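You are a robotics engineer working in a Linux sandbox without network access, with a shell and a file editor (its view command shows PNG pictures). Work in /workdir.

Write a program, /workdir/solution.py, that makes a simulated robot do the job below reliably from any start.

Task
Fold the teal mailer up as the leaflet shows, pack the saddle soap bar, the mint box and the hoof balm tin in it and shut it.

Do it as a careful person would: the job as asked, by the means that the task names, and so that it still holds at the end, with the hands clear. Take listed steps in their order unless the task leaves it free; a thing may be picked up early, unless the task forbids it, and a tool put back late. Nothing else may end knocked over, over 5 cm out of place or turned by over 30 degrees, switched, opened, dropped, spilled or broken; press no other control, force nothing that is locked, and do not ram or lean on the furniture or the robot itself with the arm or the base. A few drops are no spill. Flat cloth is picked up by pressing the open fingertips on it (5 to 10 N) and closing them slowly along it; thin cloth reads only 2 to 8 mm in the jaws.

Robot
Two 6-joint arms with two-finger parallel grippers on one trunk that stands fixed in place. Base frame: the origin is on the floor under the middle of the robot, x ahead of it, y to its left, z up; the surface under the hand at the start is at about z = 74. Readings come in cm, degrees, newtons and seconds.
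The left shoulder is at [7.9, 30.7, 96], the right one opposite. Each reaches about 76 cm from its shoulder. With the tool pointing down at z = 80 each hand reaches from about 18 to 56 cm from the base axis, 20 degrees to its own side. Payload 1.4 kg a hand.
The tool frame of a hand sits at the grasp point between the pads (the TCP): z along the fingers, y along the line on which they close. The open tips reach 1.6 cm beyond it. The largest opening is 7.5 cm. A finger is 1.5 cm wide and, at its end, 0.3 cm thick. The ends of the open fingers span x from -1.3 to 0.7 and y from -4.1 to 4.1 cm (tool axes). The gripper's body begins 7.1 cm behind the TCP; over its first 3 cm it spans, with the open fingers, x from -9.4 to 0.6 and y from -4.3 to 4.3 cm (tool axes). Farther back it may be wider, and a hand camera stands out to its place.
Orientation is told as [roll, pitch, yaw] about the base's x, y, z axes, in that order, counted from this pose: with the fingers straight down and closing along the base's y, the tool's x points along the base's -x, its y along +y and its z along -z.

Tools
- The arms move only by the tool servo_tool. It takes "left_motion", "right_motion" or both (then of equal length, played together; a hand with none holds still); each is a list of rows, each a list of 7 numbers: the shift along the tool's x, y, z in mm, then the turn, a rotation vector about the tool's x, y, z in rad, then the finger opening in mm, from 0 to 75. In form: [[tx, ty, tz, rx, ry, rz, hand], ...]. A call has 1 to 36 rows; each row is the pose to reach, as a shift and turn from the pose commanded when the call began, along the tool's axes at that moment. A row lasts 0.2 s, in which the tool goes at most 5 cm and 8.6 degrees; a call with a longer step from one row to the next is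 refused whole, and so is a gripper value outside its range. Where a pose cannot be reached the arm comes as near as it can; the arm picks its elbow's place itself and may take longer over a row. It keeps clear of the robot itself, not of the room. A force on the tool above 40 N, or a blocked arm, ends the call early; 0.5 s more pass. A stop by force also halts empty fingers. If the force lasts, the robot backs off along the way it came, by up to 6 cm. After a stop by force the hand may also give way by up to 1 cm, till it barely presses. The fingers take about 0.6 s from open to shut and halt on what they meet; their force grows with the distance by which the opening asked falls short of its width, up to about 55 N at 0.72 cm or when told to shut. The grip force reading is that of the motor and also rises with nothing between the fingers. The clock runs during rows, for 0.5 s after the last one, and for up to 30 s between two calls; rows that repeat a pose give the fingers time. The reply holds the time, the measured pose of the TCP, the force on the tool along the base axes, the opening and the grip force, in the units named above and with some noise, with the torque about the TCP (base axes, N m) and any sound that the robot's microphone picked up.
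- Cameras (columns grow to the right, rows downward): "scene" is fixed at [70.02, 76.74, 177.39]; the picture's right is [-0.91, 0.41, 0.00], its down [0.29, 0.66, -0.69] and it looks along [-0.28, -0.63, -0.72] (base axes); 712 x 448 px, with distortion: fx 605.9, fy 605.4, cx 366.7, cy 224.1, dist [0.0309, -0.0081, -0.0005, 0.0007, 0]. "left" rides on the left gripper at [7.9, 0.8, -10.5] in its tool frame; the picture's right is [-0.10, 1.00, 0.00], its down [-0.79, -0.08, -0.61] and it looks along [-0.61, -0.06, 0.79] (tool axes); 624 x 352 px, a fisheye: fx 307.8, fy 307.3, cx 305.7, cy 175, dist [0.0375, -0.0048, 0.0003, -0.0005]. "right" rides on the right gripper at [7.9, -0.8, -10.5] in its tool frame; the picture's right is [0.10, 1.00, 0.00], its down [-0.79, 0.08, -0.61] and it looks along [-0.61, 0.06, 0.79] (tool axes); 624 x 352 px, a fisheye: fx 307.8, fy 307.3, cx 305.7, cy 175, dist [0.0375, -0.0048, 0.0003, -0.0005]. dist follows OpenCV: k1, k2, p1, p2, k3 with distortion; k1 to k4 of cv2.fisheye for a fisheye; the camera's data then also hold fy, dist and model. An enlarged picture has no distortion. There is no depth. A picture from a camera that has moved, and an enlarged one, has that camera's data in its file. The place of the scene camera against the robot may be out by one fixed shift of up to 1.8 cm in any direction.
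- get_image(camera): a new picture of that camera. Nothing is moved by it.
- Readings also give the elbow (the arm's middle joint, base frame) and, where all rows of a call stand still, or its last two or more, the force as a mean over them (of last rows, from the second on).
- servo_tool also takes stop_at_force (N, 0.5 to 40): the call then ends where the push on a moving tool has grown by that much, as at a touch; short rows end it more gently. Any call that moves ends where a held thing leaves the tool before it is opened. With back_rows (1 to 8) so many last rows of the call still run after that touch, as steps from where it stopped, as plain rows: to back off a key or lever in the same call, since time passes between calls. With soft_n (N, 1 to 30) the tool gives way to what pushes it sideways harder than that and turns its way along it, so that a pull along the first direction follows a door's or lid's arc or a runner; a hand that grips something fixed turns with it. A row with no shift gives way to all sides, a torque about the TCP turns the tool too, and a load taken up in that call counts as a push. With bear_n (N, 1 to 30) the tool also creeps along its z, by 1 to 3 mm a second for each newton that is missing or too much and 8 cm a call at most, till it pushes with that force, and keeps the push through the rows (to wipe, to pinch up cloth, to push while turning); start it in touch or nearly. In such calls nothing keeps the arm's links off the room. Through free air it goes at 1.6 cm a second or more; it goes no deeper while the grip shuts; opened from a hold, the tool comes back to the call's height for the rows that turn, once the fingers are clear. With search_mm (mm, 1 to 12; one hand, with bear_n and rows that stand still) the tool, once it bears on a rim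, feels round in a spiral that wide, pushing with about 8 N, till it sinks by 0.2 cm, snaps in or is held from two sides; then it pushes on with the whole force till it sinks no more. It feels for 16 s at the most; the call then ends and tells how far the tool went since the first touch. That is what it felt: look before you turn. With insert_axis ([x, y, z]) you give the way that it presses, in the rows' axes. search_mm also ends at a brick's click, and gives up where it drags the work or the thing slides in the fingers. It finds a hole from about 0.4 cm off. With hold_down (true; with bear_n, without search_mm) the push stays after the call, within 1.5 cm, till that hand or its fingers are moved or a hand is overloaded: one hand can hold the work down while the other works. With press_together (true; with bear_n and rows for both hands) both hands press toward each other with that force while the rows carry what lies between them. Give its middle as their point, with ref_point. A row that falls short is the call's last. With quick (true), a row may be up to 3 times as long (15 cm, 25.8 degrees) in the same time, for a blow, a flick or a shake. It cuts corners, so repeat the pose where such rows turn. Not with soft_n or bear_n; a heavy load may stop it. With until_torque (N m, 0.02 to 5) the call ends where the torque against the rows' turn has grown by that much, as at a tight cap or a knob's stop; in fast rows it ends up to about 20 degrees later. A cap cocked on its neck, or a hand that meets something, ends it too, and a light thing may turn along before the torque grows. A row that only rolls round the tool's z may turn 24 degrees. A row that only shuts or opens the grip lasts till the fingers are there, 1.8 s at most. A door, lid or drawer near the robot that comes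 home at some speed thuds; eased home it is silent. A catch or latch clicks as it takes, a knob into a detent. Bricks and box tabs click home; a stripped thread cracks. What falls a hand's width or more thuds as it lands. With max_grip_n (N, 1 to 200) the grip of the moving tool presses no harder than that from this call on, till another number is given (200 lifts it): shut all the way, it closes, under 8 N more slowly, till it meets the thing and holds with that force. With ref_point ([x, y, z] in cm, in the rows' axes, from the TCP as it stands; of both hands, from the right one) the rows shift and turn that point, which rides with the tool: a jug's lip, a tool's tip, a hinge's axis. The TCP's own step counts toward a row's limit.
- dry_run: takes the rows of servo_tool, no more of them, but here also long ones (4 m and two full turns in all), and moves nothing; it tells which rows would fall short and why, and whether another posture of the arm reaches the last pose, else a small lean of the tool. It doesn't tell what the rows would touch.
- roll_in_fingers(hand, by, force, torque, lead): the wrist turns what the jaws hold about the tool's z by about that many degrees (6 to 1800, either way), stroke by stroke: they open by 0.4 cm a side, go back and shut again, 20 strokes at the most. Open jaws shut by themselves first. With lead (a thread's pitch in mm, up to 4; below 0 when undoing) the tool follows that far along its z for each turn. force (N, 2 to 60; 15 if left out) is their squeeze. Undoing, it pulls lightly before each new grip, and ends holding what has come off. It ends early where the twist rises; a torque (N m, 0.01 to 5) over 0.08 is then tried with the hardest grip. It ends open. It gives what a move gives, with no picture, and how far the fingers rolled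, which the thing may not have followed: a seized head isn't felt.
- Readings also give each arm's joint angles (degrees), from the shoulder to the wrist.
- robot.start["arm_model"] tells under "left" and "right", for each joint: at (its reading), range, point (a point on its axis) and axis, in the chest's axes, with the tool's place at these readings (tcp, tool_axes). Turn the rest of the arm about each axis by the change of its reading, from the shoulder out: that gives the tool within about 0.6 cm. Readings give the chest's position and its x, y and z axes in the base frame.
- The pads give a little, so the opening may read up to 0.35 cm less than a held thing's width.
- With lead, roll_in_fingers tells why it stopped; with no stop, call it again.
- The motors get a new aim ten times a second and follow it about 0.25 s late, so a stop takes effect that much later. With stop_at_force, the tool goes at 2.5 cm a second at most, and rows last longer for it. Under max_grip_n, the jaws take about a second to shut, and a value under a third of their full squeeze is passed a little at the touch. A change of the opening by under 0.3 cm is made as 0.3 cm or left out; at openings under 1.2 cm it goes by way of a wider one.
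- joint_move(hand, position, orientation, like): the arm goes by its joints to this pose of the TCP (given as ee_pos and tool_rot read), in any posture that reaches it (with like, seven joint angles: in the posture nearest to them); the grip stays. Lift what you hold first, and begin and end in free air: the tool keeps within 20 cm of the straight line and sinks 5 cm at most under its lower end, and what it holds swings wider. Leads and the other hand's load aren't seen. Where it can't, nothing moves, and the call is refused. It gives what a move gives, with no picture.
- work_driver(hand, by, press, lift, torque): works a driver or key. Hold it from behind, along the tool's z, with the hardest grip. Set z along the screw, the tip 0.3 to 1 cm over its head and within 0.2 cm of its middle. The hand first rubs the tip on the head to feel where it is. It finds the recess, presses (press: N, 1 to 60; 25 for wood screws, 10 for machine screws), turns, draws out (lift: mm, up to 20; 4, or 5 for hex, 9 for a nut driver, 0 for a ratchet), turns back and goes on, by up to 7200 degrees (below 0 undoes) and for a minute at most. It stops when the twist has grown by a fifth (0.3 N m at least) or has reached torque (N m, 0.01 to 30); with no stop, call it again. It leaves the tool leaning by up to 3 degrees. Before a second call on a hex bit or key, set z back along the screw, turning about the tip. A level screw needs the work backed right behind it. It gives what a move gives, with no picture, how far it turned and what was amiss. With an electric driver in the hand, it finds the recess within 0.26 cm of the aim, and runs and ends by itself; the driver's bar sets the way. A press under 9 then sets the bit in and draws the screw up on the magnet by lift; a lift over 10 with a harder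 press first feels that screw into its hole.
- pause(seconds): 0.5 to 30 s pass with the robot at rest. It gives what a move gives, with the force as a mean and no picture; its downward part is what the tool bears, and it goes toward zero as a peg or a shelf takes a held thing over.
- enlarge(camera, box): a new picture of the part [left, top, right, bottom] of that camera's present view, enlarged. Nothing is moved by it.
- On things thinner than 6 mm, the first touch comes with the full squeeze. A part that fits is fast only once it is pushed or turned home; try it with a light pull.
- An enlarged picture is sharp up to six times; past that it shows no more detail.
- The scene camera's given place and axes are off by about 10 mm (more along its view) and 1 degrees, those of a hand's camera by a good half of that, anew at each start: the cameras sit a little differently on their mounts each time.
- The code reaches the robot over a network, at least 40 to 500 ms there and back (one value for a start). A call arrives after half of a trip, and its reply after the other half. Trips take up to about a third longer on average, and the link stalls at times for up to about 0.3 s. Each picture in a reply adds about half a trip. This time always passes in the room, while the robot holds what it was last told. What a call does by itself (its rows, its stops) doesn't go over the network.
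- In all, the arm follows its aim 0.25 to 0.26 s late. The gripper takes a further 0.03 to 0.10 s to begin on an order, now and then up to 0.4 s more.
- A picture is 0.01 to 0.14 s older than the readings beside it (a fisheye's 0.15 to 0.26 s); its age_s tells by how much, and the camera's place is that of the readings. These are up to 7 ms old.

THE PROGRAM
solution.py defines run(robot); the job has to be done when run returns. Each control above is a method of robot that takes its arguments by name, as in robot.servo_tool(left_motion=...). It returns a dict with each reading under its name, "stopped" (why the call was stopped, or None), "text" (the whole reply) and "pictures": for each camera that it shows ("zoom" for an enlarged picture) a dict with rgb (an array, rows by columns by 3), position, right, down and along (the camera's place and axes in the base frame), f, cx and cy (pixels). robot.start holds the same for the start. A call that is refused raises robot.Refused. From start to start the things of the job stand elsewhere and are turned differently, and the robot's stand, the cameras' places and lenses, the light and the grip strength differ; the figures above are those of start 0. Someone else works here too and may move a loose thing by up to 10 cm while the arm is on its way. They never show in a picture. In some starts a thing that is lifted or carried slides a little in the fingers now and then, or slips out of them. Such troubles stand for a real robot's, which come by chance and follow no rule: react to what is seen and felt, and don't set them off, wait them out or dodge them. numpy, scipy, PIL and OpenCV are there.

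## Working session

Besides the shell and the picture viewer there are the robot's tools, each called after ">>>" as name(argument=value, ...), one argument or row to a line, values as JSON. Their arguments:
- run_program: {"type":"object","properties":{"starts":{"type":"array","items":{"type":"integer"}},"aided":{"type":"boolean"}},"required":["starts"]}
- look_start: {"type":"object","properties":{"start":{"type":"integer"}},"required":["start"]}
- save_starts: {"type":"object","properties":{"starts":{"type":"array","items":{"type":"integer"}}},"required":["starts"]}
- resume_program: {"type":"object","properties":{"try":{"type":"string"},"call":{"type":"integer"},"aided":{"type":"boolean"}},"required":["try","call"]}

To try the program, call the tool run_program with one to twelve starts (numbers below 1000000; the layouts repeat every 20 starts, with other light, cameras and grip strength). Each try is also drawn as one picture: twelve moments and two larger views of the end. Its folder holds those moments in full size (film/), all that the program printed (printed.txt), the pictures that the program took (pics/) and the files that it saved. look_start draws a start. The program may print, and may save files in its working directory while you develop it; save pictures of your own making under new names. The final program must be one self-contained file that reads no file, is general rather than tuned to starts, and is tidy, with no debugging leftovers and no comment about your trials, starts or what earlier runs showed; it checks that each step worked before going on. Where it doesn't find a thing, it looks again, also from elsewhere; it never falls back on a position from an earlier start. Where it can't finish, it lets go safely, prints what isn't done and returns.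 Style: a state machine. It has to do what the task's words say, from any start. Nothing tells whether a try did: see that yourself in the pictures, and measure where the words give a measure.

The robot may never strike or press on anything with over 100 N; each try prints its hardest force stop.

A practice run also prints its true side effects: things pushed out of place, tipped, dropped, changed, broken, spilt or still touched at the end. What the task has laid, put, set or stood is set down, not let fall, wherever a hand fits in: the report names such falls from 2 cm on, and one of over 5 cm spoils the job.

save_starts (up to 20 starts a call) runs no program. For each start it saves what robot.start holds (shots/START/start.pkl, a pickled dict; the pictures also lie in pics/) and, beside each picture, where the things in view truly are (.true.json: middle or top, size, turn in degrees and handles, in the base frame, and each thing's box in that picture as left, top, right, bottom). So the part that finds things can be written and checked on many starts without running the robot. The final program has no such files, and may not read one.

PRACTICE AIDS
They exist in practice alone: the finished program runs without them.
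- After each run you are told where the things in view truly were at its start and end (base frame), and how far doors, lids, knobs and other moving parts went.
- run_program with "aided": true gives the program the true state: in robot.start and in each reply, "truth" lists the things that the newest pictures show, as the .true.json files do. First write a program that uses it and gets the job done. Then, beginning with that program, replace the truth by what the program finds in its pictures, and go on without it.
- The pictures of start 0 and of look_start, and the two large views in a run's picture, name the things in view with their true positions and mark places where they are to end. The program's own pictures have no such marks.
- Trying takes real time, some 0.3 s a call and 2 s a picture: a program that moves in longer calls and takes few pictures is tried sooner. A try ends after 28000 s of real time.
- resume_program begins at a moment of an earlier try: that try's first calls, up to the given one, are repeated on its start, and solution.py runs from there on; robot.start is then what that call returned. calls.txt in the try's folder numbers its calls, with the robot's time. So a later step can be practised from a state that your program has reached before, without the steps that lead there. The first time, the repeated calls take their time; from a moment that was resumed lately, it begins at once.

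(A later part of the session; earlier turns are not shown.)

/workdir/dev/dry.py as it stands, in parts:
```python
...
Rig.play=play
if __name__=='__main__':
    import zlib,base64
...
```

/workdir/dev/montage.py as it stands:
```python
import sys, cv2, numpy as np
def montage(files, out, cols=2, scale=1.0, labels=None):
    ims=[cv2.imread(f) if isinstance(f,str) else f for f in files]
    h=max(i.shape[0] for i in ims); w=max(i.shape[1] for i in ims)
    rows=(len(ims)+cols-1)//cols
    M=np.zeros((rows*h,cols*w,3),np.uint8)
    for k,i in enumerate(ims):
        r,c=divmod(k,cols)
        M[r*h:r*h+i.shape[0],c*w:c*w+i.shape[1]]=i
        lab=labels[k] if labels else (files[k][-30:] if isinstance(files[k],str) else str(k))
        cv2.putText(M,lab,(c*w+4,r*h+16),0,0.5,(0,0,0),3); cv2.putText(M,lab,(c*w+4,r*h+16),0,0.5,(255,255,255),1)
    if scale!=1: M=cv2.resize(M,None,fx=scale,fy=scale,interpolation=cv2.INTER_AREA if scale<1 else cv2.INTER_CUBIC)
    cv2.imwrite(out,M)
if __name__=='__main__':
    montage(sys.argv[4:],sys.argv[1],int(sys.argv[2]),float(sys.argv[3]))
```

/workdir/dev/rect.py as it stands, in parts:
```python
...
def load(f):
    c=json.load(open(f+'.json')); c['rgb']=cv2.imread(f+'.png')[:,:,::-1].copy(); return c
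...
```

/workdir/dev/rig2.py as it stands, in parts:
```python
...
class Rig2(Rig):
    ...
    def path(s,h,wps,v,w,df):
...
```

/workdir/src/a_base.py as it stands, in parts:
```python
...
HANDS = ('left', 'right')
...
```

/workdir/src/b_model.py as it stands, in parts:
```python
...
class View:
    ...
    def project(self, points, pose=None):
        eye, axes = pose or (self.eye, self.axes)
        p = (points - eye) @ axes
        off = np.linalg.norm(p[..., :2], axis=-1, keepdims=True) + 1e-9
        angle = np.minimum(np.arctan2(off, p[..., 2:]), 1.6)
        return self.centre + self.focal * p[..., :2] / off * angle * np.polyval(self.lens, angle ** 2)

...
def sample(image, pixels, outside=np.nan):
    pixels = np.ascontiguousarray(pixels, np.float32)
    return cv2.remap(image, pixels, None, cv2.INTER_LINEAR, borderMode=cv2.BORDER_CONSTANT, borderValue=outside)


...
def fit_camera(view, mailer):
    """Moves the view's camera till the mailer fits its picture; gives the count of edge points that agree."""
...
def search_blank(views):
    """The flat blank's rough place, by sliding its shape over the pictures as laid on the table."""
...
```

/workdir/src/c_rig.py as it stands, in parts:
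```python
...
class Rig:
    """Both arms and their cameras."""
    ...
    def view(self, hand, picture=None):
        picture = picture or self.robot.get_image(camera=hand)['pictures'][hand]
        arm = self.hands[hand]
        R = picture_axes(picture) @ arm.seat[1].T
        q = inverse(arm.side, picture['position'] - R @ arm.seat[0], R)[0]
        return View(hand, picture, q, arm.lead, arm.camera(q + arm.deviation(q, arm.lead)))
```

```bash
cd /workdir/dev && for f in g21.py g22.py g23.py g24.py g25.py g26.py g27.py g28.py g30.py g31.py g34.py g35.py g38.py g39.py; do echo "## $f"; cat $f; done; cat /tmp/lay.py; python3 /tmp/lay.py
```

```text
## g21.py
@logged
def run(robot):
    x=X(robot); hand='right'; tr=dict(at=(7,0,4),half=11)
    def pose(outer, inner, load=1.0, away=0.0):
        place = x.side_wall(outer, inner, np.interp(inner, (200, 225, 250, 270), (1.5, 2.3, 3.6, 4.6)))[0]
        lean = min((270 - inner) / 2, 60)
        gap = (HALF_WIDTH + CARD / 2 - place[0]) / cosd(lean) if inner >= 150 else 3.4
        push = vec(np.interp(inner, (100, 150, 180, 225, 270), (-1.3, 0, 0.7, 0.7, -0.7)), 0, np.interp(inner, (115, 150, 225, 270), (0, -6, -5, -2)))
        return Pose(place + away * EX, rot(EY, lean) @ tool(0, (0, 35)), gap, load * push, TIP + gap / 2 * EY)
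    x.go(hand, pose(48, 75, 0, 4), rest=1)
    x.go(hand, pose(48, 75, 0), pose(70, 95), pose(89, 115), speed=1.2, rest=2)
    x.go(hand, *(pose(90, inner) for inner in steps(122, 262, 8)), speed=0.6, turn=4, rest=2)
    def P(z,gap,f=0,y=.5,lean=35): return Pose(vec(EAR_HINGE,y,z),tool(0,(0,lean)),gap,-f*EZ)
    x.go(hand,P(2.5,1.3),rest=3); x.look('pinched',{'back':80},**tr)
    x.unclasp('left'); x.go('left',Pose(vec(20,0,12),tool(0,(-45,0)),0))
    b=x.behind_back_wall; x.go('left', b(70, 0, 19, 1), b(70, 0, 7, 1)); x.go('left', b(82, 0.5), b(92, 1.2), speed=0.8, rest=3); x.look('upright',**tr); x.save('pinched')
    x.go(hand,P(5.2,1.5),rest=2); x.look('high',**tr)
    x.go(hand,P(5.2,.8),rest=3); x.look('squeeze',**tr)
    x.go(hand,P(4.5,.8,14),rest=3); x.look(f'14 {x.where(hand)}',**tr)
    x.go(hand,P(2.5,.8,14),speed=.5,rest=3); x.look(f'14 {x.where(hand)}',**tr)
    x.go(hand,P(2.5,1.3),P(2.5,1.3,0,3.2,48),rest=2); x.look('lean',**tr)
    x.go(hand,P(1,1.3,6,3.2,48),speed=.5,rest=2); x.look(f'palm {x.where(hand)}',**tr)
    x.go(hand,P(1,1.3,14,3.2,48),speed=.5,rest=2); x.look(f'palm {x.where(hand)}',**tr)
    x.go(hand,P(1,0,14,3.2,48),speed=.5,rest=4); x.look(f'shut {x.where(hand)}',**tr)
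    x.go(hand,P(2,3.5,0,3.2,48),rest=4); x.look(f'open',**tr)
## g22.py
def show(x,tag):
    r=x.rig.reply; print(tag,r['stopped'])
    for h in HANDS: print('  ',h,r[h+'_ee_pos'],r[h+'_contact_force'],r[h+'_finger_gap'],r[h+'_finger_force'],'aim',x.rig.hands[h].aim[0].round(1))
@logged
def run(robot):
    x=X(robot); x.rig.wait(1); show(x,'before')
    x.go('right',Pose(vec(22,0,5),tool(0,(-30,15)),0),rest=2); show(x,'moved')
    try: x.go('right',Pose(vec(24,0,0),tool(0,(-30,15)),0,-20*EZ),stop_at_force=8)
    except Setback as e: print(e)
    show(x,'stopped'); print(x.rig.reply['text']); x.rig.wait(2); show(x,'after')
## g23.py
@logged
def run(robot):
    x=X(robot); hand='right'; tr=dict(at=(7,0,4),half=11)
    def pose(outer, inner, load=1.0, away=0.0):
        place = x.side_wall(outer, inner, np.interp(inner, (200, 225, 250, 270), (1.5, 2.3, 3.6, 4.0)))[0]+EY*np.interp(inner,(200,270),(0,3.2))
        lean = min((270 - inner) / 2, 60)
        gap = (HALF_WIDTH + CARD / 2 - place[0]) / cosd(lean) if inner >= 150 else 3.4
        push = vec(np.interp(inner, (100, 150, 180, 225, 270), (-1.3, 0, 0.7, 0.7, -0.7)), 0, np.interp(inner, (115, 150, 225, 270), (0, -6, -5, -2)))
        return Pose(place + away * EX, rot(EY, lean) @ tool(0, (0, np.interp(inner,(200,270),(35,48)))), gap, load * push, TIP + gap / 2 * EY)
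    x.go(hand, pose(48, 75, 0, 4), rest=1)
    x.go(hand, pose(48, 75, 0), pose(70, 95), pose(89, 115), speed=1.2, rest=2)
    x.go(hand, *(pose(90, inner) for inner in steps(122, 262, 8)), speed=0.6, turn=4, rest=2)
    def P(z,gap,f=0,y=3.2,lean=48): return Pose(vec(EAR_HINGE,y,z),tool(0,(0,lean)),gap,-f*EZ,TIP if f<3 else vec(.6,0,-7.1))
    def Q(z,gap,f=0,y=3.2,lean=48):
        p=P(z,gap,f,y,lean); return p._replace(tip=p.tip+p.R@(p.at-TIP))
    x.go(hand,P(2.2,1.3),rest=3); x.look('pinched',{'back':80},**tr); x.save('pinched')
    for z,g,f in ((1.2,1.3,6),(1,1.3,12),(1,1.3,20),(1,1.0,20),(1,0,20)):
        x.go(hand,Q(z,g,f),speed=.5,rest=3); x.look(f'palm f{f} g{x.rig.at(hand).gap} {x.mailer.local(x.rig.at(hand).tip)}',**tr)
    x.go(hand,Q(1,3.5,12),rest=4); x.look(f'open',**tr)
    x.go(hand,P(2,3.5),P(8,3.5),rest=4); x.look(f'off',**tr)
## g24.py
@logged
def run(robot):
    x=X(robot); tr=dict(at=(2,3,4),half=17); x.look()
    x.hold('left',5,14,gap=3,above=3); x.scoop_wing('right'); x.look('wing',{'right wing':14},**tr)
    x.slide_under_lid('right'); x.let_go('left',3); x.hold('left',2,-7.4,22,above=2.5,gap=1.5)
    x.tip_base('right'); x.look('down',**tr); x.go('right',x.shovel(0,0,x=16),speed=1.2); x.go('right',Pose(vec(20,10,8),tool(0,(-45,5)),7.5)); x.let_go('left',6); x.look('tipped',{'front':18},**tr); x.save('tipped')
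    x.hold('left',5.5,3.5,25,above=6,gap=0,lean=38); x.go('right',Pose(vec(14,-6,10),tool(50,(-35,5)),0)); x.look('held',**tr)
    x.bend_front_wall('right'); x.let_go('left',10); x.go('right',Pose(vec(20,-3,12),tool(30,(-35,0)),0)); x.look('front',{'front':86},**tr); x.save('front')
    x.clasp('left',2,70,22); x.look('clasped',{'front':70},**tr)
    x.slide_under_lid('right'); x.trace=tr; x.raise_back_wall('right'); x.bend_back_wall('right'); x.trace=None; x.look('back',{'back':90,'lid':-26},**tr); x.save('walls')
## g25.py
@logged
def run(robot):
    x=X(robot); tr=dict(at=(2,3,4),half=17); x.look('',{'front':86})
    x.clasp('left',2,70,22); x.look('clasped',{'front':70},**tr)
    x.slide_under_lid('right'); x.trace=tr; x.raise_back_wall('right'); x.bend_back_wall('right'); x.trace=None; x.look('back',{'back':90,'lid':-26},**tr); x.save('walls')
## g26.py
@logged
def run(robot):
    x=X(robot); tr=dict(at=(2,3,4),half=17); x.look()
    x.hold('left',7,15.5,21,3,(-33,8),.2); x.trace=dict(at=(8,14,2),half=9); print(x.scoop_wing('right')); x.trace=None; x.look('wing',{'right wing':14},**tr)
    x.slide_under_lid('right'); print(x.where('right')); assert x.where('right')[0]<7.8; x.let_go('left',3); x.hold('left',2,-7.4,22,above=2.5,lean=(-30,0))
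    x.tip_base('right'); x.look('down',{'front':19},**tr); assert x.mailer['front']>8; x.let_go('left',5)
    x.hold('left',5.5,-1.5,25,above=4,lean=(-38,12)); x.look('held',{'front':19},**tr); x.save('held')
    x.trace=tr; x.raise_back_wall('right'); x.bend_back_wall('right'); x.trace=None; x.look('back',{'back':88,'lid':-30},**tr); x.save('back')
    x.let_go('left',3); x.hold('left',5.5,1.8,25,above=3); x.go('right',Pose(vec(18,-4,10),tool(70,(-38,5)),0)); x.look('held',**tr)
    x.bend_front_wall('right'); x.let_go('left',10); x.go('right',Pose(vec(20,-3,12),tool(30,(-35,0)),0)); x.look('front',{'front':86},**tr); x.save('walls')
## g27.py
@logged
def run(robot):
    x=X(robot); tr=dict(at=(8,12,2),half=11); x.look()
    goal=x.mailer.but({'x':38,'y':0,'yaw':-102}); x.drag((12.5,0),tool(90,(-15,0)),5,goal); x.look('dragged',goal.values)
    x.go('right',Pose(vec(14,10,8),tool(100),7.5)); x.hold('left',2,-7.4,22,above=3,lean=(-30,0)); x.look('held'); x.save('held')
    x.trace=dict(tr,tip=45); x.tip_by_wing('right'); x.trace=None; x.look('done',**tr); x.save('tipped')
## g28.py
def scoop2(x,hand,hinge,out,length,R,marks,N,gap=7.5,T=1.5):
    def pose(place,push=NO_PUSH): return Pose(place,R,gap,push,TIP+np.sign(out@R[:,1])*gap/2*EY)
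    edge=hinge+length*out; landing=edge+0.7*out
    x.go(hand,pose(landing+3*EZ)); t,x.trace=x.trace,None
    x.go(hand,pose(landing+EZ),pose(landing+.2*EZ),pose(landing+.2*EZ,-3*EZ),speed=.6,rest=2); floor=x.where(hand)[2]*EZ; x.trace=t
    x.go(hand,pose(edge+floor,-2*out-3*EZ),pose(edge+floor,-N*out-3*EZ),speed=.3,rest=2)
    last=0
    for mark in marks:
        arc=[]
        for a in steps(last,mark,4):
            along,normal=swing(out,EZ,a); arc.append(pose(hinge+floor+length*along,-N*along+min(a/10,1)*T*normal))
        x.go(hand,*arc,speed=.4,rest=2); last=mark
    x.go(hand,pose(arc[-1].tip),pose(landing+.7*out+arc[-1].tip[2]*EZ),speed=1)
@logged
def run(robot):
    x=X(robot); tr=dict(at=(8,14,2),half=9); x.look()
    x.let_go('left',4); p=lambda z,f=0:Pose(vec(7,15.5,z),tool(90,(-33,8)),0,f*vec(-.28,0,-1))
    x.go('left',p(4)); x.go('left',p(1.2),p(.4),p(.4,21),speed=1.2,rest=1); x.look('held')
    x.trace=dict(tr,tip=30); scoop2(x,'right',vec(WING_HINGE,17.2,0),EX,WING_END-WING_HINGE,tool(0,(-10,8)),(8,16,28,40),14,gap=3.5); x.trace=None; x.look('done',**tr); x.save('wing')
## g30.py
@logged
def run(robot):
    x=X(robot); tr=dict(at=(2,3,4),half=17); x.look()
    x.raise_back_wall('right'); x.bend_back_wall('right'); x.look('back',{'back':88,'lid':-43},**tr); x.save('back')
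    x.let_go('left',3); x.hold('left',5.5,1.8,25,above=3); x.go('right',Pose(vec(20,2,14),tool(80,(-45,5)),0),Pose(vec(16,-11,9),tool(90,(-38,5)),0)); x.look('held',**tr)
    x.bend_front_wall('right'); x.let_go('left',10); x.go('right',Pose(vec(20,-3,12),tool(30,(-35,0)),0)); x.look('front',{'front':86},**tr); x.save('walls')
    x.clasp('right',5,90); x.go('left',Pose(vec(22,0,9),tool(0,(-50,0)),0)); x.look('clasped',{'front':90},**tr)
    x.fold_ear('left','front'); x.fold_ear('left','back'); x.go('left',Pose(vec(22,0,12),tool(30,(-40,0)),0)); x.look('left ears',**tr)
    x.unclasp('right'); x.go('right',Pose(vec(22,-2,12),tool(30,(-40,0)),0)); x.clasp('left',5,90); x.look('clasped',{'front':90},**tr); x.save('left_ears')
    x.fold_ear('right','front'); x.fold_ear('right','back'); x.look('right ears',**tr); x.right_back_wall('right'); x.look('upright',**tr); x.save('ears')
## g31.py
@logged
def run(robot):
    x=X(robot); tr=dict(at=(5,3,4),half=15); x.look()
    x.fold_ear('right','front'); x.fold_ear('right','back'); x.look('right ears',{'right back ear':95,'right front ear':95},**tr); x.right_back_wall('right'); x.look('upright',{'back':88},**tr); x.save('ears')
    x.trace=tr; x.raise_side('right'); x.look('',{'right outer':47,'right top':5,'right inner':5},**tr); x.save('raised'); x.trace=dict(at=(7,0,4),half=9)
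    x.roll_side('right'); x.look('',{'right outer':90,'right top':90,'right inner':90},**tr); x.save('rolled')
## g34.py
@logged
def run(robot):
    x=X(robot); tr=dict(at=(-5,3,4),half=15); x.look()
    x.unclasp('left'); x.go('left',Pose(vec(22,-3,11),tool(0,(-45,15)),7.5))
    x.raise_side('left'); x.look('',{'left outer':47,'left top':5,'left inner':5},**tr); x.save('raised'); x.trace=dict(at=(-7,0,4),half=12)
    assert x.roll_side('left'); x.unclasp('right'); x.go('right',Pose(vec(22,-3,14),tool(0,(-25,15)),5)); x.look('',**tr); x.save('near')
    print(x.lock_side('left')); x.trace=None; x.look('',{'left outer':90,'left top':90,'left inner':90},**tr)
    x.save('sides')
    x.unclasp('left'); x.go('left',Pose(vec(22,-3,14),tool(0,(-25,15)),5)); x.look('',**tr); x.save('box')
## g35.py
@logged
def run(robot):
    x=X(robot); tr=dict(at=(0,5,10),half=15); x.look()
    x.go('left',Pose(vec(12,0,12),tool(0,(0,10)),0)); x.press_ridge('left'); x.look('pressed',**tr)
    x.save('pressed'); x.go('left',Pose(vec(10,-5,12),STRADDLE,5.5)); x.clasp('left',4.0); x.go('right',Pose(vec(24,3,15),tool(45,(-45,0)),7.5)); print(x.clasp_lid('right')); x.unclasp('left'); x.look('held',**tr); x.save('lid_held')
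    x.go('left',Pose(vec(20,2,20),tool(30,(-55,0)),0))
    x.trace=tr; x.fold_tuck('left'); x.look('tuck',{'tuck':97},**tr)
    x.fold_wing('left'); x.look('wing',{'left wing':93},**tr); x.trace=None
    print(x.clasp_tuck('left')); x.look('tuck held',**tr); x.unclasp('right'); x.look('swap',**tr); x.save('swap')
    x.go('right',Pose(vec(24,7,15),tool(45,(-66,10)),0))
    x.trace=tr; x.fold_wing('right'); x.look('wing',{'right wing':93},**tr); x.unclasp('left'); x.look('free',**tr); x.save('flaps')
## g38.py
@logged
def run(robot):
    x=X(robot); tr=dict(at=(0,5,13),half=12); x.look(assume={'back':91})
    def snap(tag): x.spy.snap(tag+str(x.where('right').round(1)),**tr)
    x.go('left',Pose(vec(14,2,24),tool(70,(-45,16)),0))
    x.trace=tr; x.fold_tuck('left'); snap('tuck'); x.mailer=x.mailer.but({'tuck':92}); x.save('tucked')
    x.go('left',Pose(vec(16,4,23),tool(50,(-50,0)),0),Pose(vec(20,7,16),tool(10,(-65,10)),0)); x.trace=None
    x.fold_wing('left',.7); x.look('wing',**tr); x.save('left_flaps')
    x.go('left',Pose(vec(16,-5,15),tool(60,(-40,10)),4))
    x.clasp('left',4,height=3,opening=4); x.unclasp('right'); x.look('swap',**tr); x.save('swap')
    x.go('right',Pose(vec(24,7,15),tool(45,(-66,10)),0))
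    x.trace=tr; x.fold_wing('right',1.7); snap('wing'); x.unclasp('left'); x.look('free',**tr); x.save('flaps')
## g39.py
@logged
def run(robot):
    x=X(robot); tr=dict(at=(0,1,8),half=12); x.look()
    x.go('left',Pose(vec(24,-6,18),tool(45,(-20,10)),4))
    x.go('right',Pose(vec(14,0,23),tool(70,(-40,10)),6))
    x.trace=tr; print(x.take_lid('right')); x.spy.snap('pinched',**tr); x.save('lid_taken')
    x.lower_lid('right'); x.let_go('right'); x.rig.wait(2); x.look('free',**tr); x.save('shut')
import json,glob,numpy as np
for s in range(20):
    T={}
    for f in glob.glob(f'shots/{s}/pics/*.true.json'):
        d=json.load(open(f))
        for t in (d if isinstance(d,list) else d.get('things',d)):
            T[t['name']]=t
    m=T['teal mailer']; c=np.array(m['centre'][:2]); y=np.radians(m['yaw']); R=np.array([[np.cos(y),-np.sin(y)],[np.sin(y),np.cos(y)]])
    o=f"{s:2d} M({c[0]:.0f},{c[1]:.0f},{m['yaw']:.0f})"
    for n in ('saddle soap bar','mint box','hoof balm tin','mailer leaflet'):
        t=T.get(n)
        if t:
            p=np.array(t['centre'][:2]); l=(p-c)@R
            o+=f" {n.split()[-2]}({p[0]:.0f},{p[1]:.0f},{t['yaw']:.0f})[{l[0]:.0f},{l[1]:.0f}]"
    print(o)
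print(T['mailer leaflet']); print(T['teal mailer']); print(T['hoof balm tin']); print(list(T))Traceback (most recent call last):
  File "/tmp/lay.py", line 8, in <module>
    m=T['teal mailer']; c=np.array(m['centre'][:2]); y=np.radians(m['yaw']); R=np.array([[np.cos(y),-np.sin(y)],[np.sin(y),np.cos(y)]])
      ~^^^^^^^^^^^^^^^
KeyError: 'teal mailer'
```

View /workdir/start0/pics/000_scene.png

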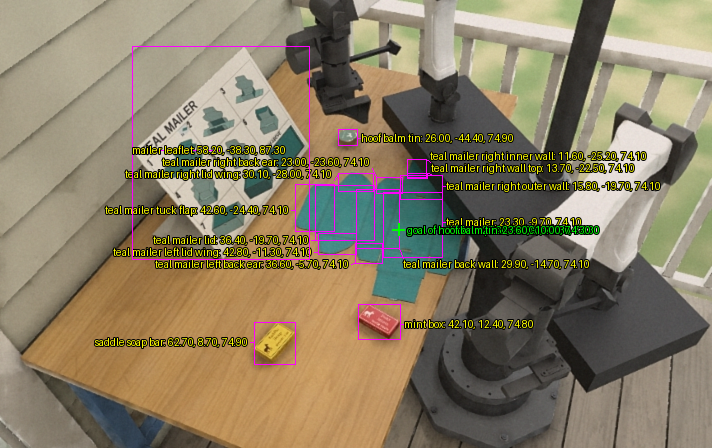

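```bash
cd /workdir && cp /tmp/lay.py dev/lay.py && python3 dev/lay.py; ls runs | tail -5; ls runs/066_start7 runs/066_start7/pics | head -50
```

```text
 0 M(23,-10,-127) soap(63,9,-147)[-38,20] mint(42,12,122)[-29,2] balm(26,-44,56)[26,23] mailer(58,-38,-137)[2,45]
 1 M(22,-4,-105) soap(38,22,-6)[-30,9] mint(20,26,-141)[-29,-9] balm(37,-33,38)[23,22]
 2 M(34,9,-88) soap(41,51,147)[-42,8] mint(49,35,125)[-25,16] balm(43,-19,-44)[28,8]
 3 M(25,0,-106) soap(55,32,-75)[-38,20] mint(48,20,176)[-25,17] balm(27,-42,-137)[40,13]
 4 M(28,2,-127) soap(53,23,-68)[-32,7] mint(24,25,-44)[-16,-17] balm(42,-36,-6)[22,34]
 5 M(28,13,-108) soap(25,42,120)[-27,-12] mint(46,44,177)[-35,7] balm(39,-13,-73)[22,18]
 6 M(37,12,-78) soap(51,35,-104)[-20,18] mint(45,51,-71)[-37,15] balm(58,-6,-14)[22,17]
 7 M(38,-1,-90) soap(65,21,-48)[-22,26] mint(52,30,78)[-31,14] balm(36,-52,162)[51,-2]
 8 M(35,-7,-123) soap(54,21,-51)[-34,1] mint(30,14,143)[-15,-16] balm(47,-35,-69)[17,25]
 9 M(39,-3,-107) soap(60,23,-99)[-31,13] mint(34,27,114)[-27,-13] balm(33,-38,-66)[36,5]
10 M(37,0,-128) soap(49,30,56)[-31,-9] mint(60,27,177)[-35,1] balm(61,-22,68)[3,32]
11 M(31,6,-56) soap(34,31,131)[-19,16] mint(54,30,165)[-7,33] balm(42,-28,-82)[34,-11]
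12 M(38,-13,-62) soap(57,19,-99)[-19,31] mint(30,22,-146)[-35,9] balm(38,-44,70)[28,-15]
13 M(46,-6,-85) soap(61,27,45)[-32,18] mint(44,30,-121)[-36,1] balm(54,-38,53)[33,5]
14 M(26,12,-61) soap(40,39,44)[-17,26] mint(56,42,-89)[-12,42] balm(21,-25,-38)[30,-21]
15 M(41,-5,-107) soap(51,28,-77)[-35,0] mint(31,32,-25)[-32,-20] balm(60,-30,177)[18,25]
16 M(30,11,-124) soap(51,24,101)[-23,10] mint(42,37,-127)[-28,-4] balm(41,-32,4)[29,34]
17 M(41,3,-95) soap(66,25,-105)[-23,23] mint(42,35,145)[-31,-2] balm(41,-30,-155)[33,3]
18 M(34,-5,-107) soap(42,40,-2)[-46,-5] mint(48,28,167)[-36,4] balm(43,-28,173)[20,15]
19 M(31,-5,-55) soap(45,19,72)[-12,25] mint(59,33,110)[-15,45] balm(45,-37,26)[34,-7]
074_start7
075_start7
076_start7
077_start7
078_start7
runs/066_start7:
calls.txt
ck_flaps.pkl
ck_lid_held.pkl
ck_pressed.pkl
ck_swap.pkl
film
film.png
log.txt
pics
printed.txt
solution.py

runs/066_start7/pics:
244_zoom.json
244_zoom.png
245_zoom.json
245_zoom.png
250_zoom.json
250_zoom.png
263_zoom.json
263_zoom.png
269_zoom.json
269_zoom.png
272_zoom.json
272_zoom.png
277_zoom.json
277_zoom.png
280_zoom.json
280_zoom.png
284_zoom.json
284_zoom.png
286_zoom.json
286_zoom.png
292_zoom.json
292_zoom.png
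295_zoom.json
295_zoom.png
297_zoom.json
297_zoom.pngTraceback (most recent call last):
  File "/workdir/dev/lay.py", line 16, in <module>
    print(T['mailer leaflet']); print(T['teal mailer']); print(T['hoof balm tin']); print(list(T))
          ~^^^^^^^^^^^^^^^^^^
KeyError: 'mailer leaflet'
```

```bash
cd /workdir && python3 dev/montage.py view/a.png 4 0.62 $(for s in $(seq 0 19); do echo shots/$s/pics/000_scene.png; done); ls shots shots/0 shots/0/pics; python3 - <<'EOF'
import json,glob,pickle,numpy as np
np.set_printoptions(precision=1,suppress=True)
for s in range(20):
    st=pickle.load(open(f'/workdir/shots/{s}/start.pkl','rb')); c=st['pictures']['scene']
    T={}
    for f in glob.glob(f'/workdir/shots/{s}/pics/*.true.json'):
        d=json.load(open(f))
        for t in (d if isinstance(d,list) else d.get('things',d)): T[t['name']]=t
    print(s,np.array(c['position']),round(c['f']),c['rgb'].shape,np.array(st['left_ee_pos']),np.array(st['right_ee_pos']),[T[n]['size'] for n in ('saddle soap bar','mint box','hoof balm tin','mailer leaflet') if n in T],[n for n in T if not n.startswith('teal') and n not in ('saddle soap bar','mint box','hoof balm tin','mailer leaflet')])
print(T['hoof balm tin'])
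EOF
```

```text
shots:
0
1
10
11
12
13
14
15
16
17
18
19
2
3
4
5
6
7
8
9

shots/0:
pics
start.pkl

shots/0/pics:
000_left.json
000_left.png
000_left.true.json
000_right.json
000_right.png
000_right.true.json
000_scene.json
000_scene.png
000_scene.true.json
0 [ 70.   76.7 177.4] 606 (448, 712, 3) [29.6 40.4 95.2] [ 29.8 -25.9  97.9] [[7.2, 4.4, 1.8], [7.6, 4.0, 1.7], [5.0, 5.0, 1.8], [42.0, 19.3, 26.5]] []
1 [  3.2 -71.5 130.6] 604 (448, 712, 3) [30.7 12.6 95.1] [ 30.  -14.5  97.5] [[7.2, 4.4, 1.8], [7.6, 4.0, 1.7], [5.0, 5.0, 1.8]] []
2 [ 26.4  85.9 141.5] 487 (448, 712, 3) [31.6 29.6 99.9] [27.1 -1.3 98. ] [[7.2, 4.4, 1.8], [7.6, 4.0, 1.7], [5.0, 5.0, 1.8]] []
3 [  5.9  68.3 139.7] 606 (448, 712, 3) [30.5 13.  95.2] [ 31.4 -10.8  95.1] [[7.2, 4.4, 1.8], [7.6, 4.0, 1.7], [5.0, 5.0, 1.8]] []
4 [ 19.1 -58.8 151. ] 464 (448, 712, 3) [35.5 23.5 95. ] [31.6 -9.9 95.1] [[7.2, 4.4, 1.8], [7.6, 4.0, 1.7], [5.0, 5.0, 1.8]] []
5 [-12.9 102.4 160.1] 606 (448, 712, 3) [25.8 30.1 94.9] [27.1  0.4 95.2] [[7.2, 4.4, 1.8], [7.6, 4.0, 1.7], [5.0, 5.0, 1.8]] []
6 [ 21.  107.3 175.1] 606 (448, 712, 3) [29.4 26.3 95. ] [27.  -0.5 95.2] [[7.2, 4.4, 1.8], [7.6, 4.0, 1.7], [5.0, 5.0, 1.8]] []
7 [   6.  -109.2  169.1] 606 (448, 712, 3) [31.8 10.1 97.2] [ 31.3 -11.5  95.1] [[7.2, 4.4, 1.8], [7.6, 4.0, 1.7], [5.0, 5.0, 1.8]] []
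8 [  9.4 -79.8 174.7] 606 (448, 712, 3) [30.8 12.4 95.1] [ 30.8 -12.7  95. ] [[7.2, 4.4, 1.8], [7.6, 4.0, 1.7], [5.0, 5.0, 1.8]] []
9 [ 23.9  64.5 142.4] 539 (448, 712, 3) [29.1 16.4 97.7] [ 31.8 -10.1  95.1] [[7.2, 4.4, 1.8], [7.6, 4.0, 1.7], [5.0, 5.0, 1.8]] []
10 [ -1.7 -77.8 162.9] 606 (448, 712, 3) [24.2 48.8 97.9] [26.1 -7.4 98.8] [[7.2, 4.4, 1.8], [7.6, 4.0, 1.7], [5.0, 5.0, 1.8]] []
11 [ 19.6  64.  140.8] 572 (448, 712, 3) [33.1 21.7 97.3] [26.8 -3.3 95.2] [[7.2, 4.4, 1.8], [7.6, 4.0, 1.7], [5.0, 5.0, 1.8]] []
12 [ 11.6 -73.4 142.5] 542 (448, 712, 3) [31.9  9.4 95.2] [ 33.6 -20.6  95.1] [[7.2, 4.4, 1.8], [7.6, 4.0, 1.7], [5.0, 5.0, 1.8]] []
13 [ 10.8 -41.6 167.4] 416 (448, 712, 3) [32.7 52.2 95.3] [ 26.3 -46.1 100.2] [[7.2, 4.4, 1.8], [7.6, 4.0, 1.7], [5.0, 5.0, 1.8]] []
14 [ 18.8   8.6 180.6] 530 (448, 712, 3) [34.4 36.2 97.1] [27.1  0.8 95.2] [[7.2, 4.4, 1.8], [7.6, 4.0, 1.7], [5.0, 5.0, 1.8]] []
15 [ 17.   93.9 160.9] 606 (448, 712, 3) [35.1 18.2 95.1] [ 30.8 -12.7  97.2] [[7.2, 4.4, 1.8], [7.6, 4.0, 1.7], [5.0, 5.0, 1.8]] []
16 [ -1.1  12.  169.7] 568 (448, 712, 3) [30.4 25.2 95. ] [26.9 -2.5 95.1] [[7.2, 4.4, 1.8], [7.6, 4.0, 1.7], [5.0, 5.0, 1.8]] []
17 [ -29.9 -150.1  218.2] 606 (448, 712, 3) [23.9 48.9 97.7] [32.2 -8.6 95.1] [[7.2, 4.4, 1.8], [7.6, 4.0, 1.7], [5.0, 5.0, 1.8]] []
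18 [ 25.8 -66.8 134.1] 556 (448, 712, 3) [33.6 20.8 98. ] [ 31.  -11.8  95.1] [[7.2, 4.4, 1.8], [7.6, 4.0, 1.7], [5.0, 5.0, 1.8]] []
19 [ 19.1 -66.2 149. ] 606 (448, 712, 3) [29.8 15.1 99.4] [ 30.9 -12.1  99.8] [[7.2, 4.4, 1.8], [7.6, 4.0, 1.7], [5.0, 5.0, 1.8]] []
{'name': 'hoof balm tin', 'centre': [45.3, -36.8, 74.9], 'size': [5.0, 5.0, 1.8], 'yaw': 26.0, 'tilt': 0, 'foot_top_z': [74.0, 75.8], 'box': [33, 173, 58, 199]}
```

View /workdir/view/a.png

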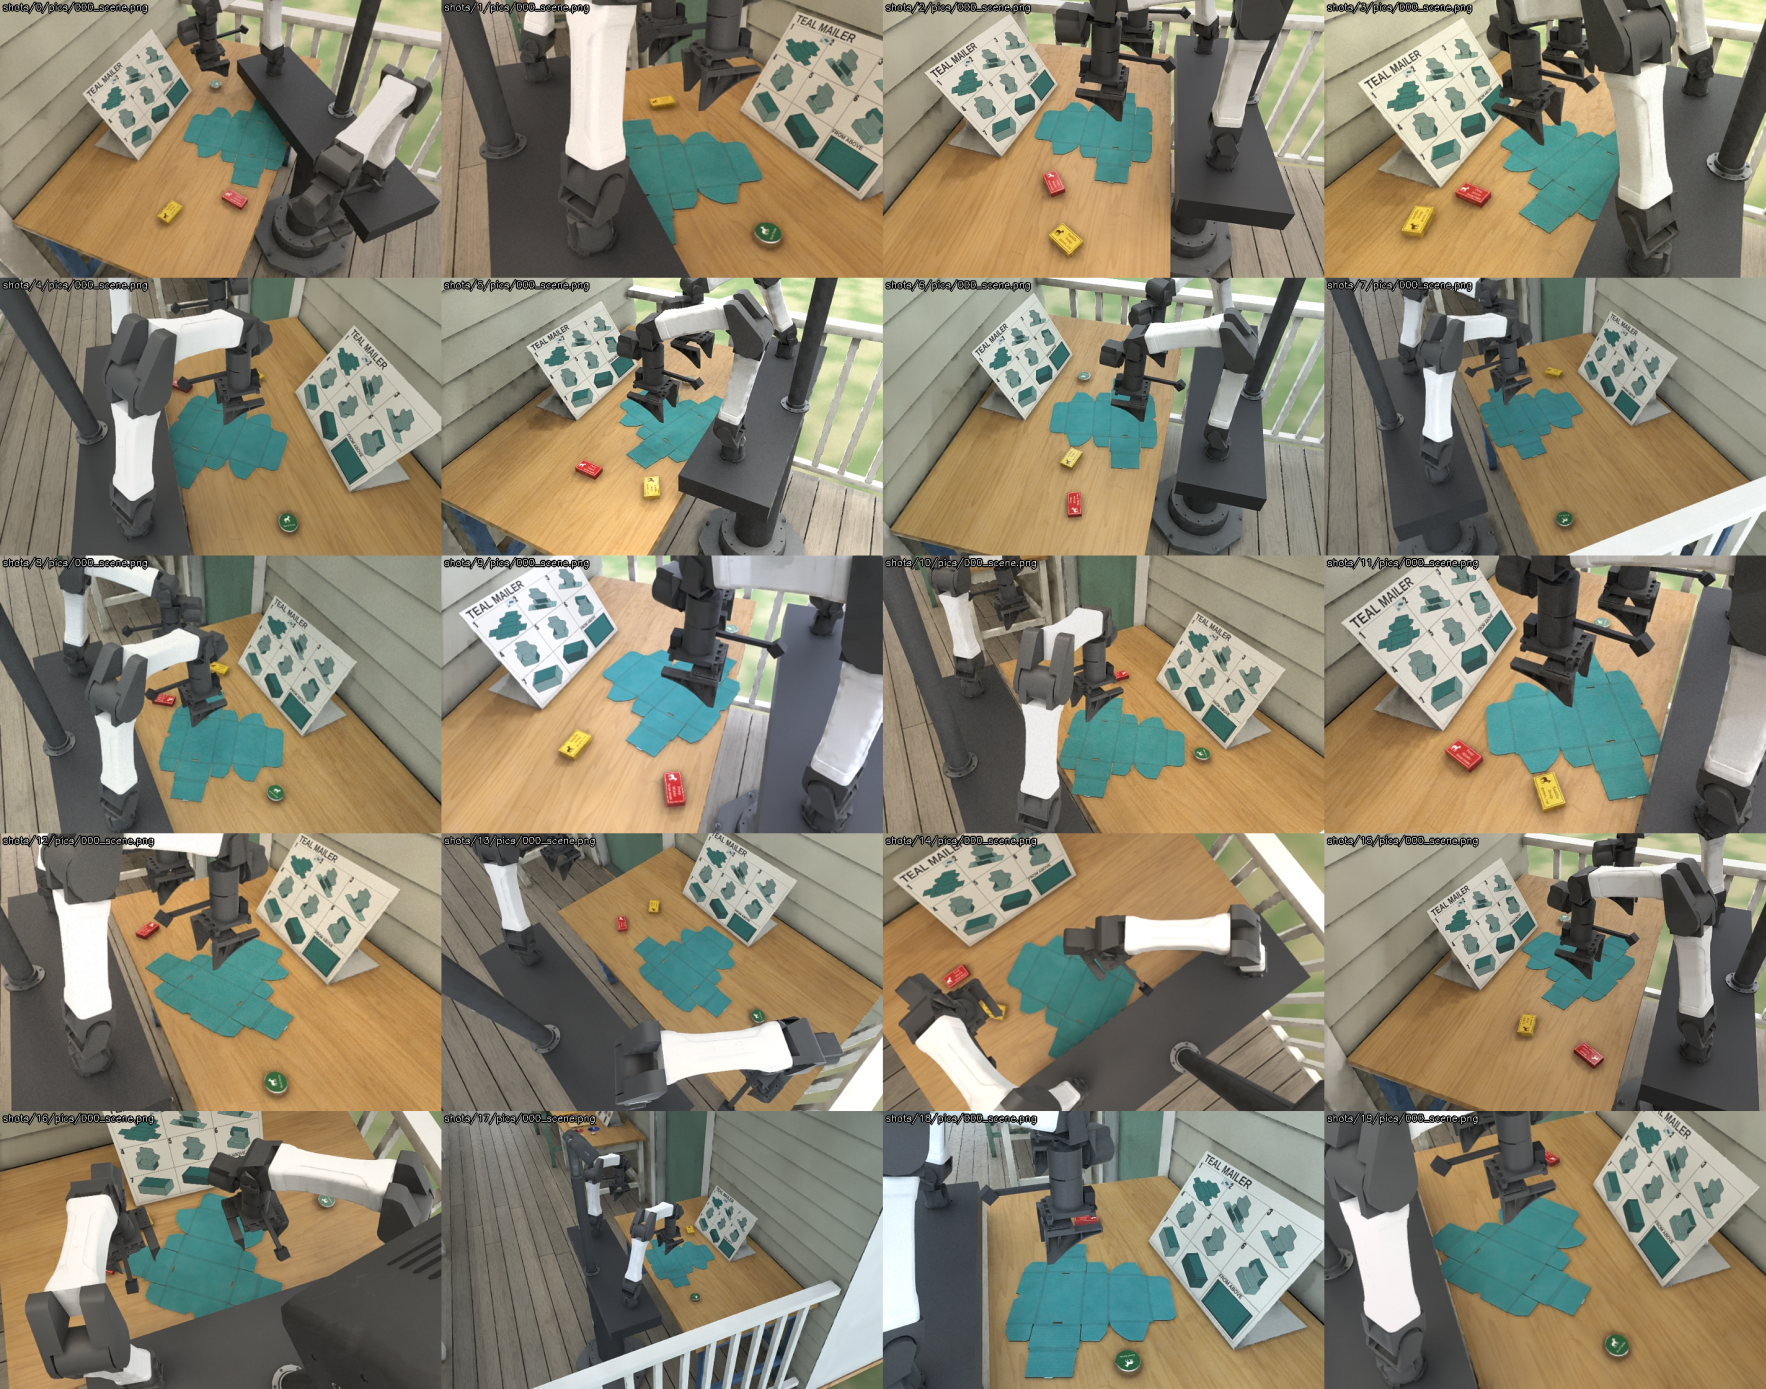

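```bash
cd /workdir && cat > dev/top.py <<'EOF'
exec(open('/workdir/dev/lab.py').read())
import pickle,sys
sys.path.insert(0,'/workdir/dev'); from montage import montage
def start_views(s):
    st=pickle.load(open(f'/workdir/shots/{s}/start.pkl','rb'))
    class R: start=st
    rig=Rig(R); return rig,[rig.view(h,st['pictures'][h]) for h in HANDS]
if __name__=='__main__':
    ims=[]
    gx,gy=np.arange(85,5,-.25),np.arange(65,-65,-.25); G=np.stack([*np.meshgrid(gx,gy,indexing='ij'),np.full((len(gx),len(gy)),74.)],-1)
    for s in map(int,sys.argv[1:]):
        rig,V=start_views(s); m=search_blank(V); [fit_camera(v,m) for v in V]
        acc=np.zeros((*G.shape[:2],3)); w=np.zeros(G.shape[:2])+1e-9
        for v in V:
            p=v.project(G); ok=(sample(v.hidden,p,1)<.5)/np.linalg.norm(G-v.eye,axis=-1)**8; acc+=sample(v.rgb,p,0)*ok[...,None]*1e12; w+=ok*1e12
        im=(acc/w[...,None]).astype(np.uint8)[...,::-1].copy()
        for x in range(10,85,10): cv2.line(im,(0,(85-x)*4),(520,(85-x)*4),(255,255,255),1); cv2.putText(im,str(x),(0,(85-x)*4),0,.4,(255,255,255))
        for y in range(-60,61,20): cv2.line(im,((65-y)*4,0),((65-y)*4,320),(200,200,200),1)
        ims.append(im)
    montage(ims,'/workdir/view/a.png',3,1.0,sys.argv[1:])
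EOF
python3 dev/top.py 0 1 3 4 5 14 16 19 11 13 7 2
```

```text
(no output)
```

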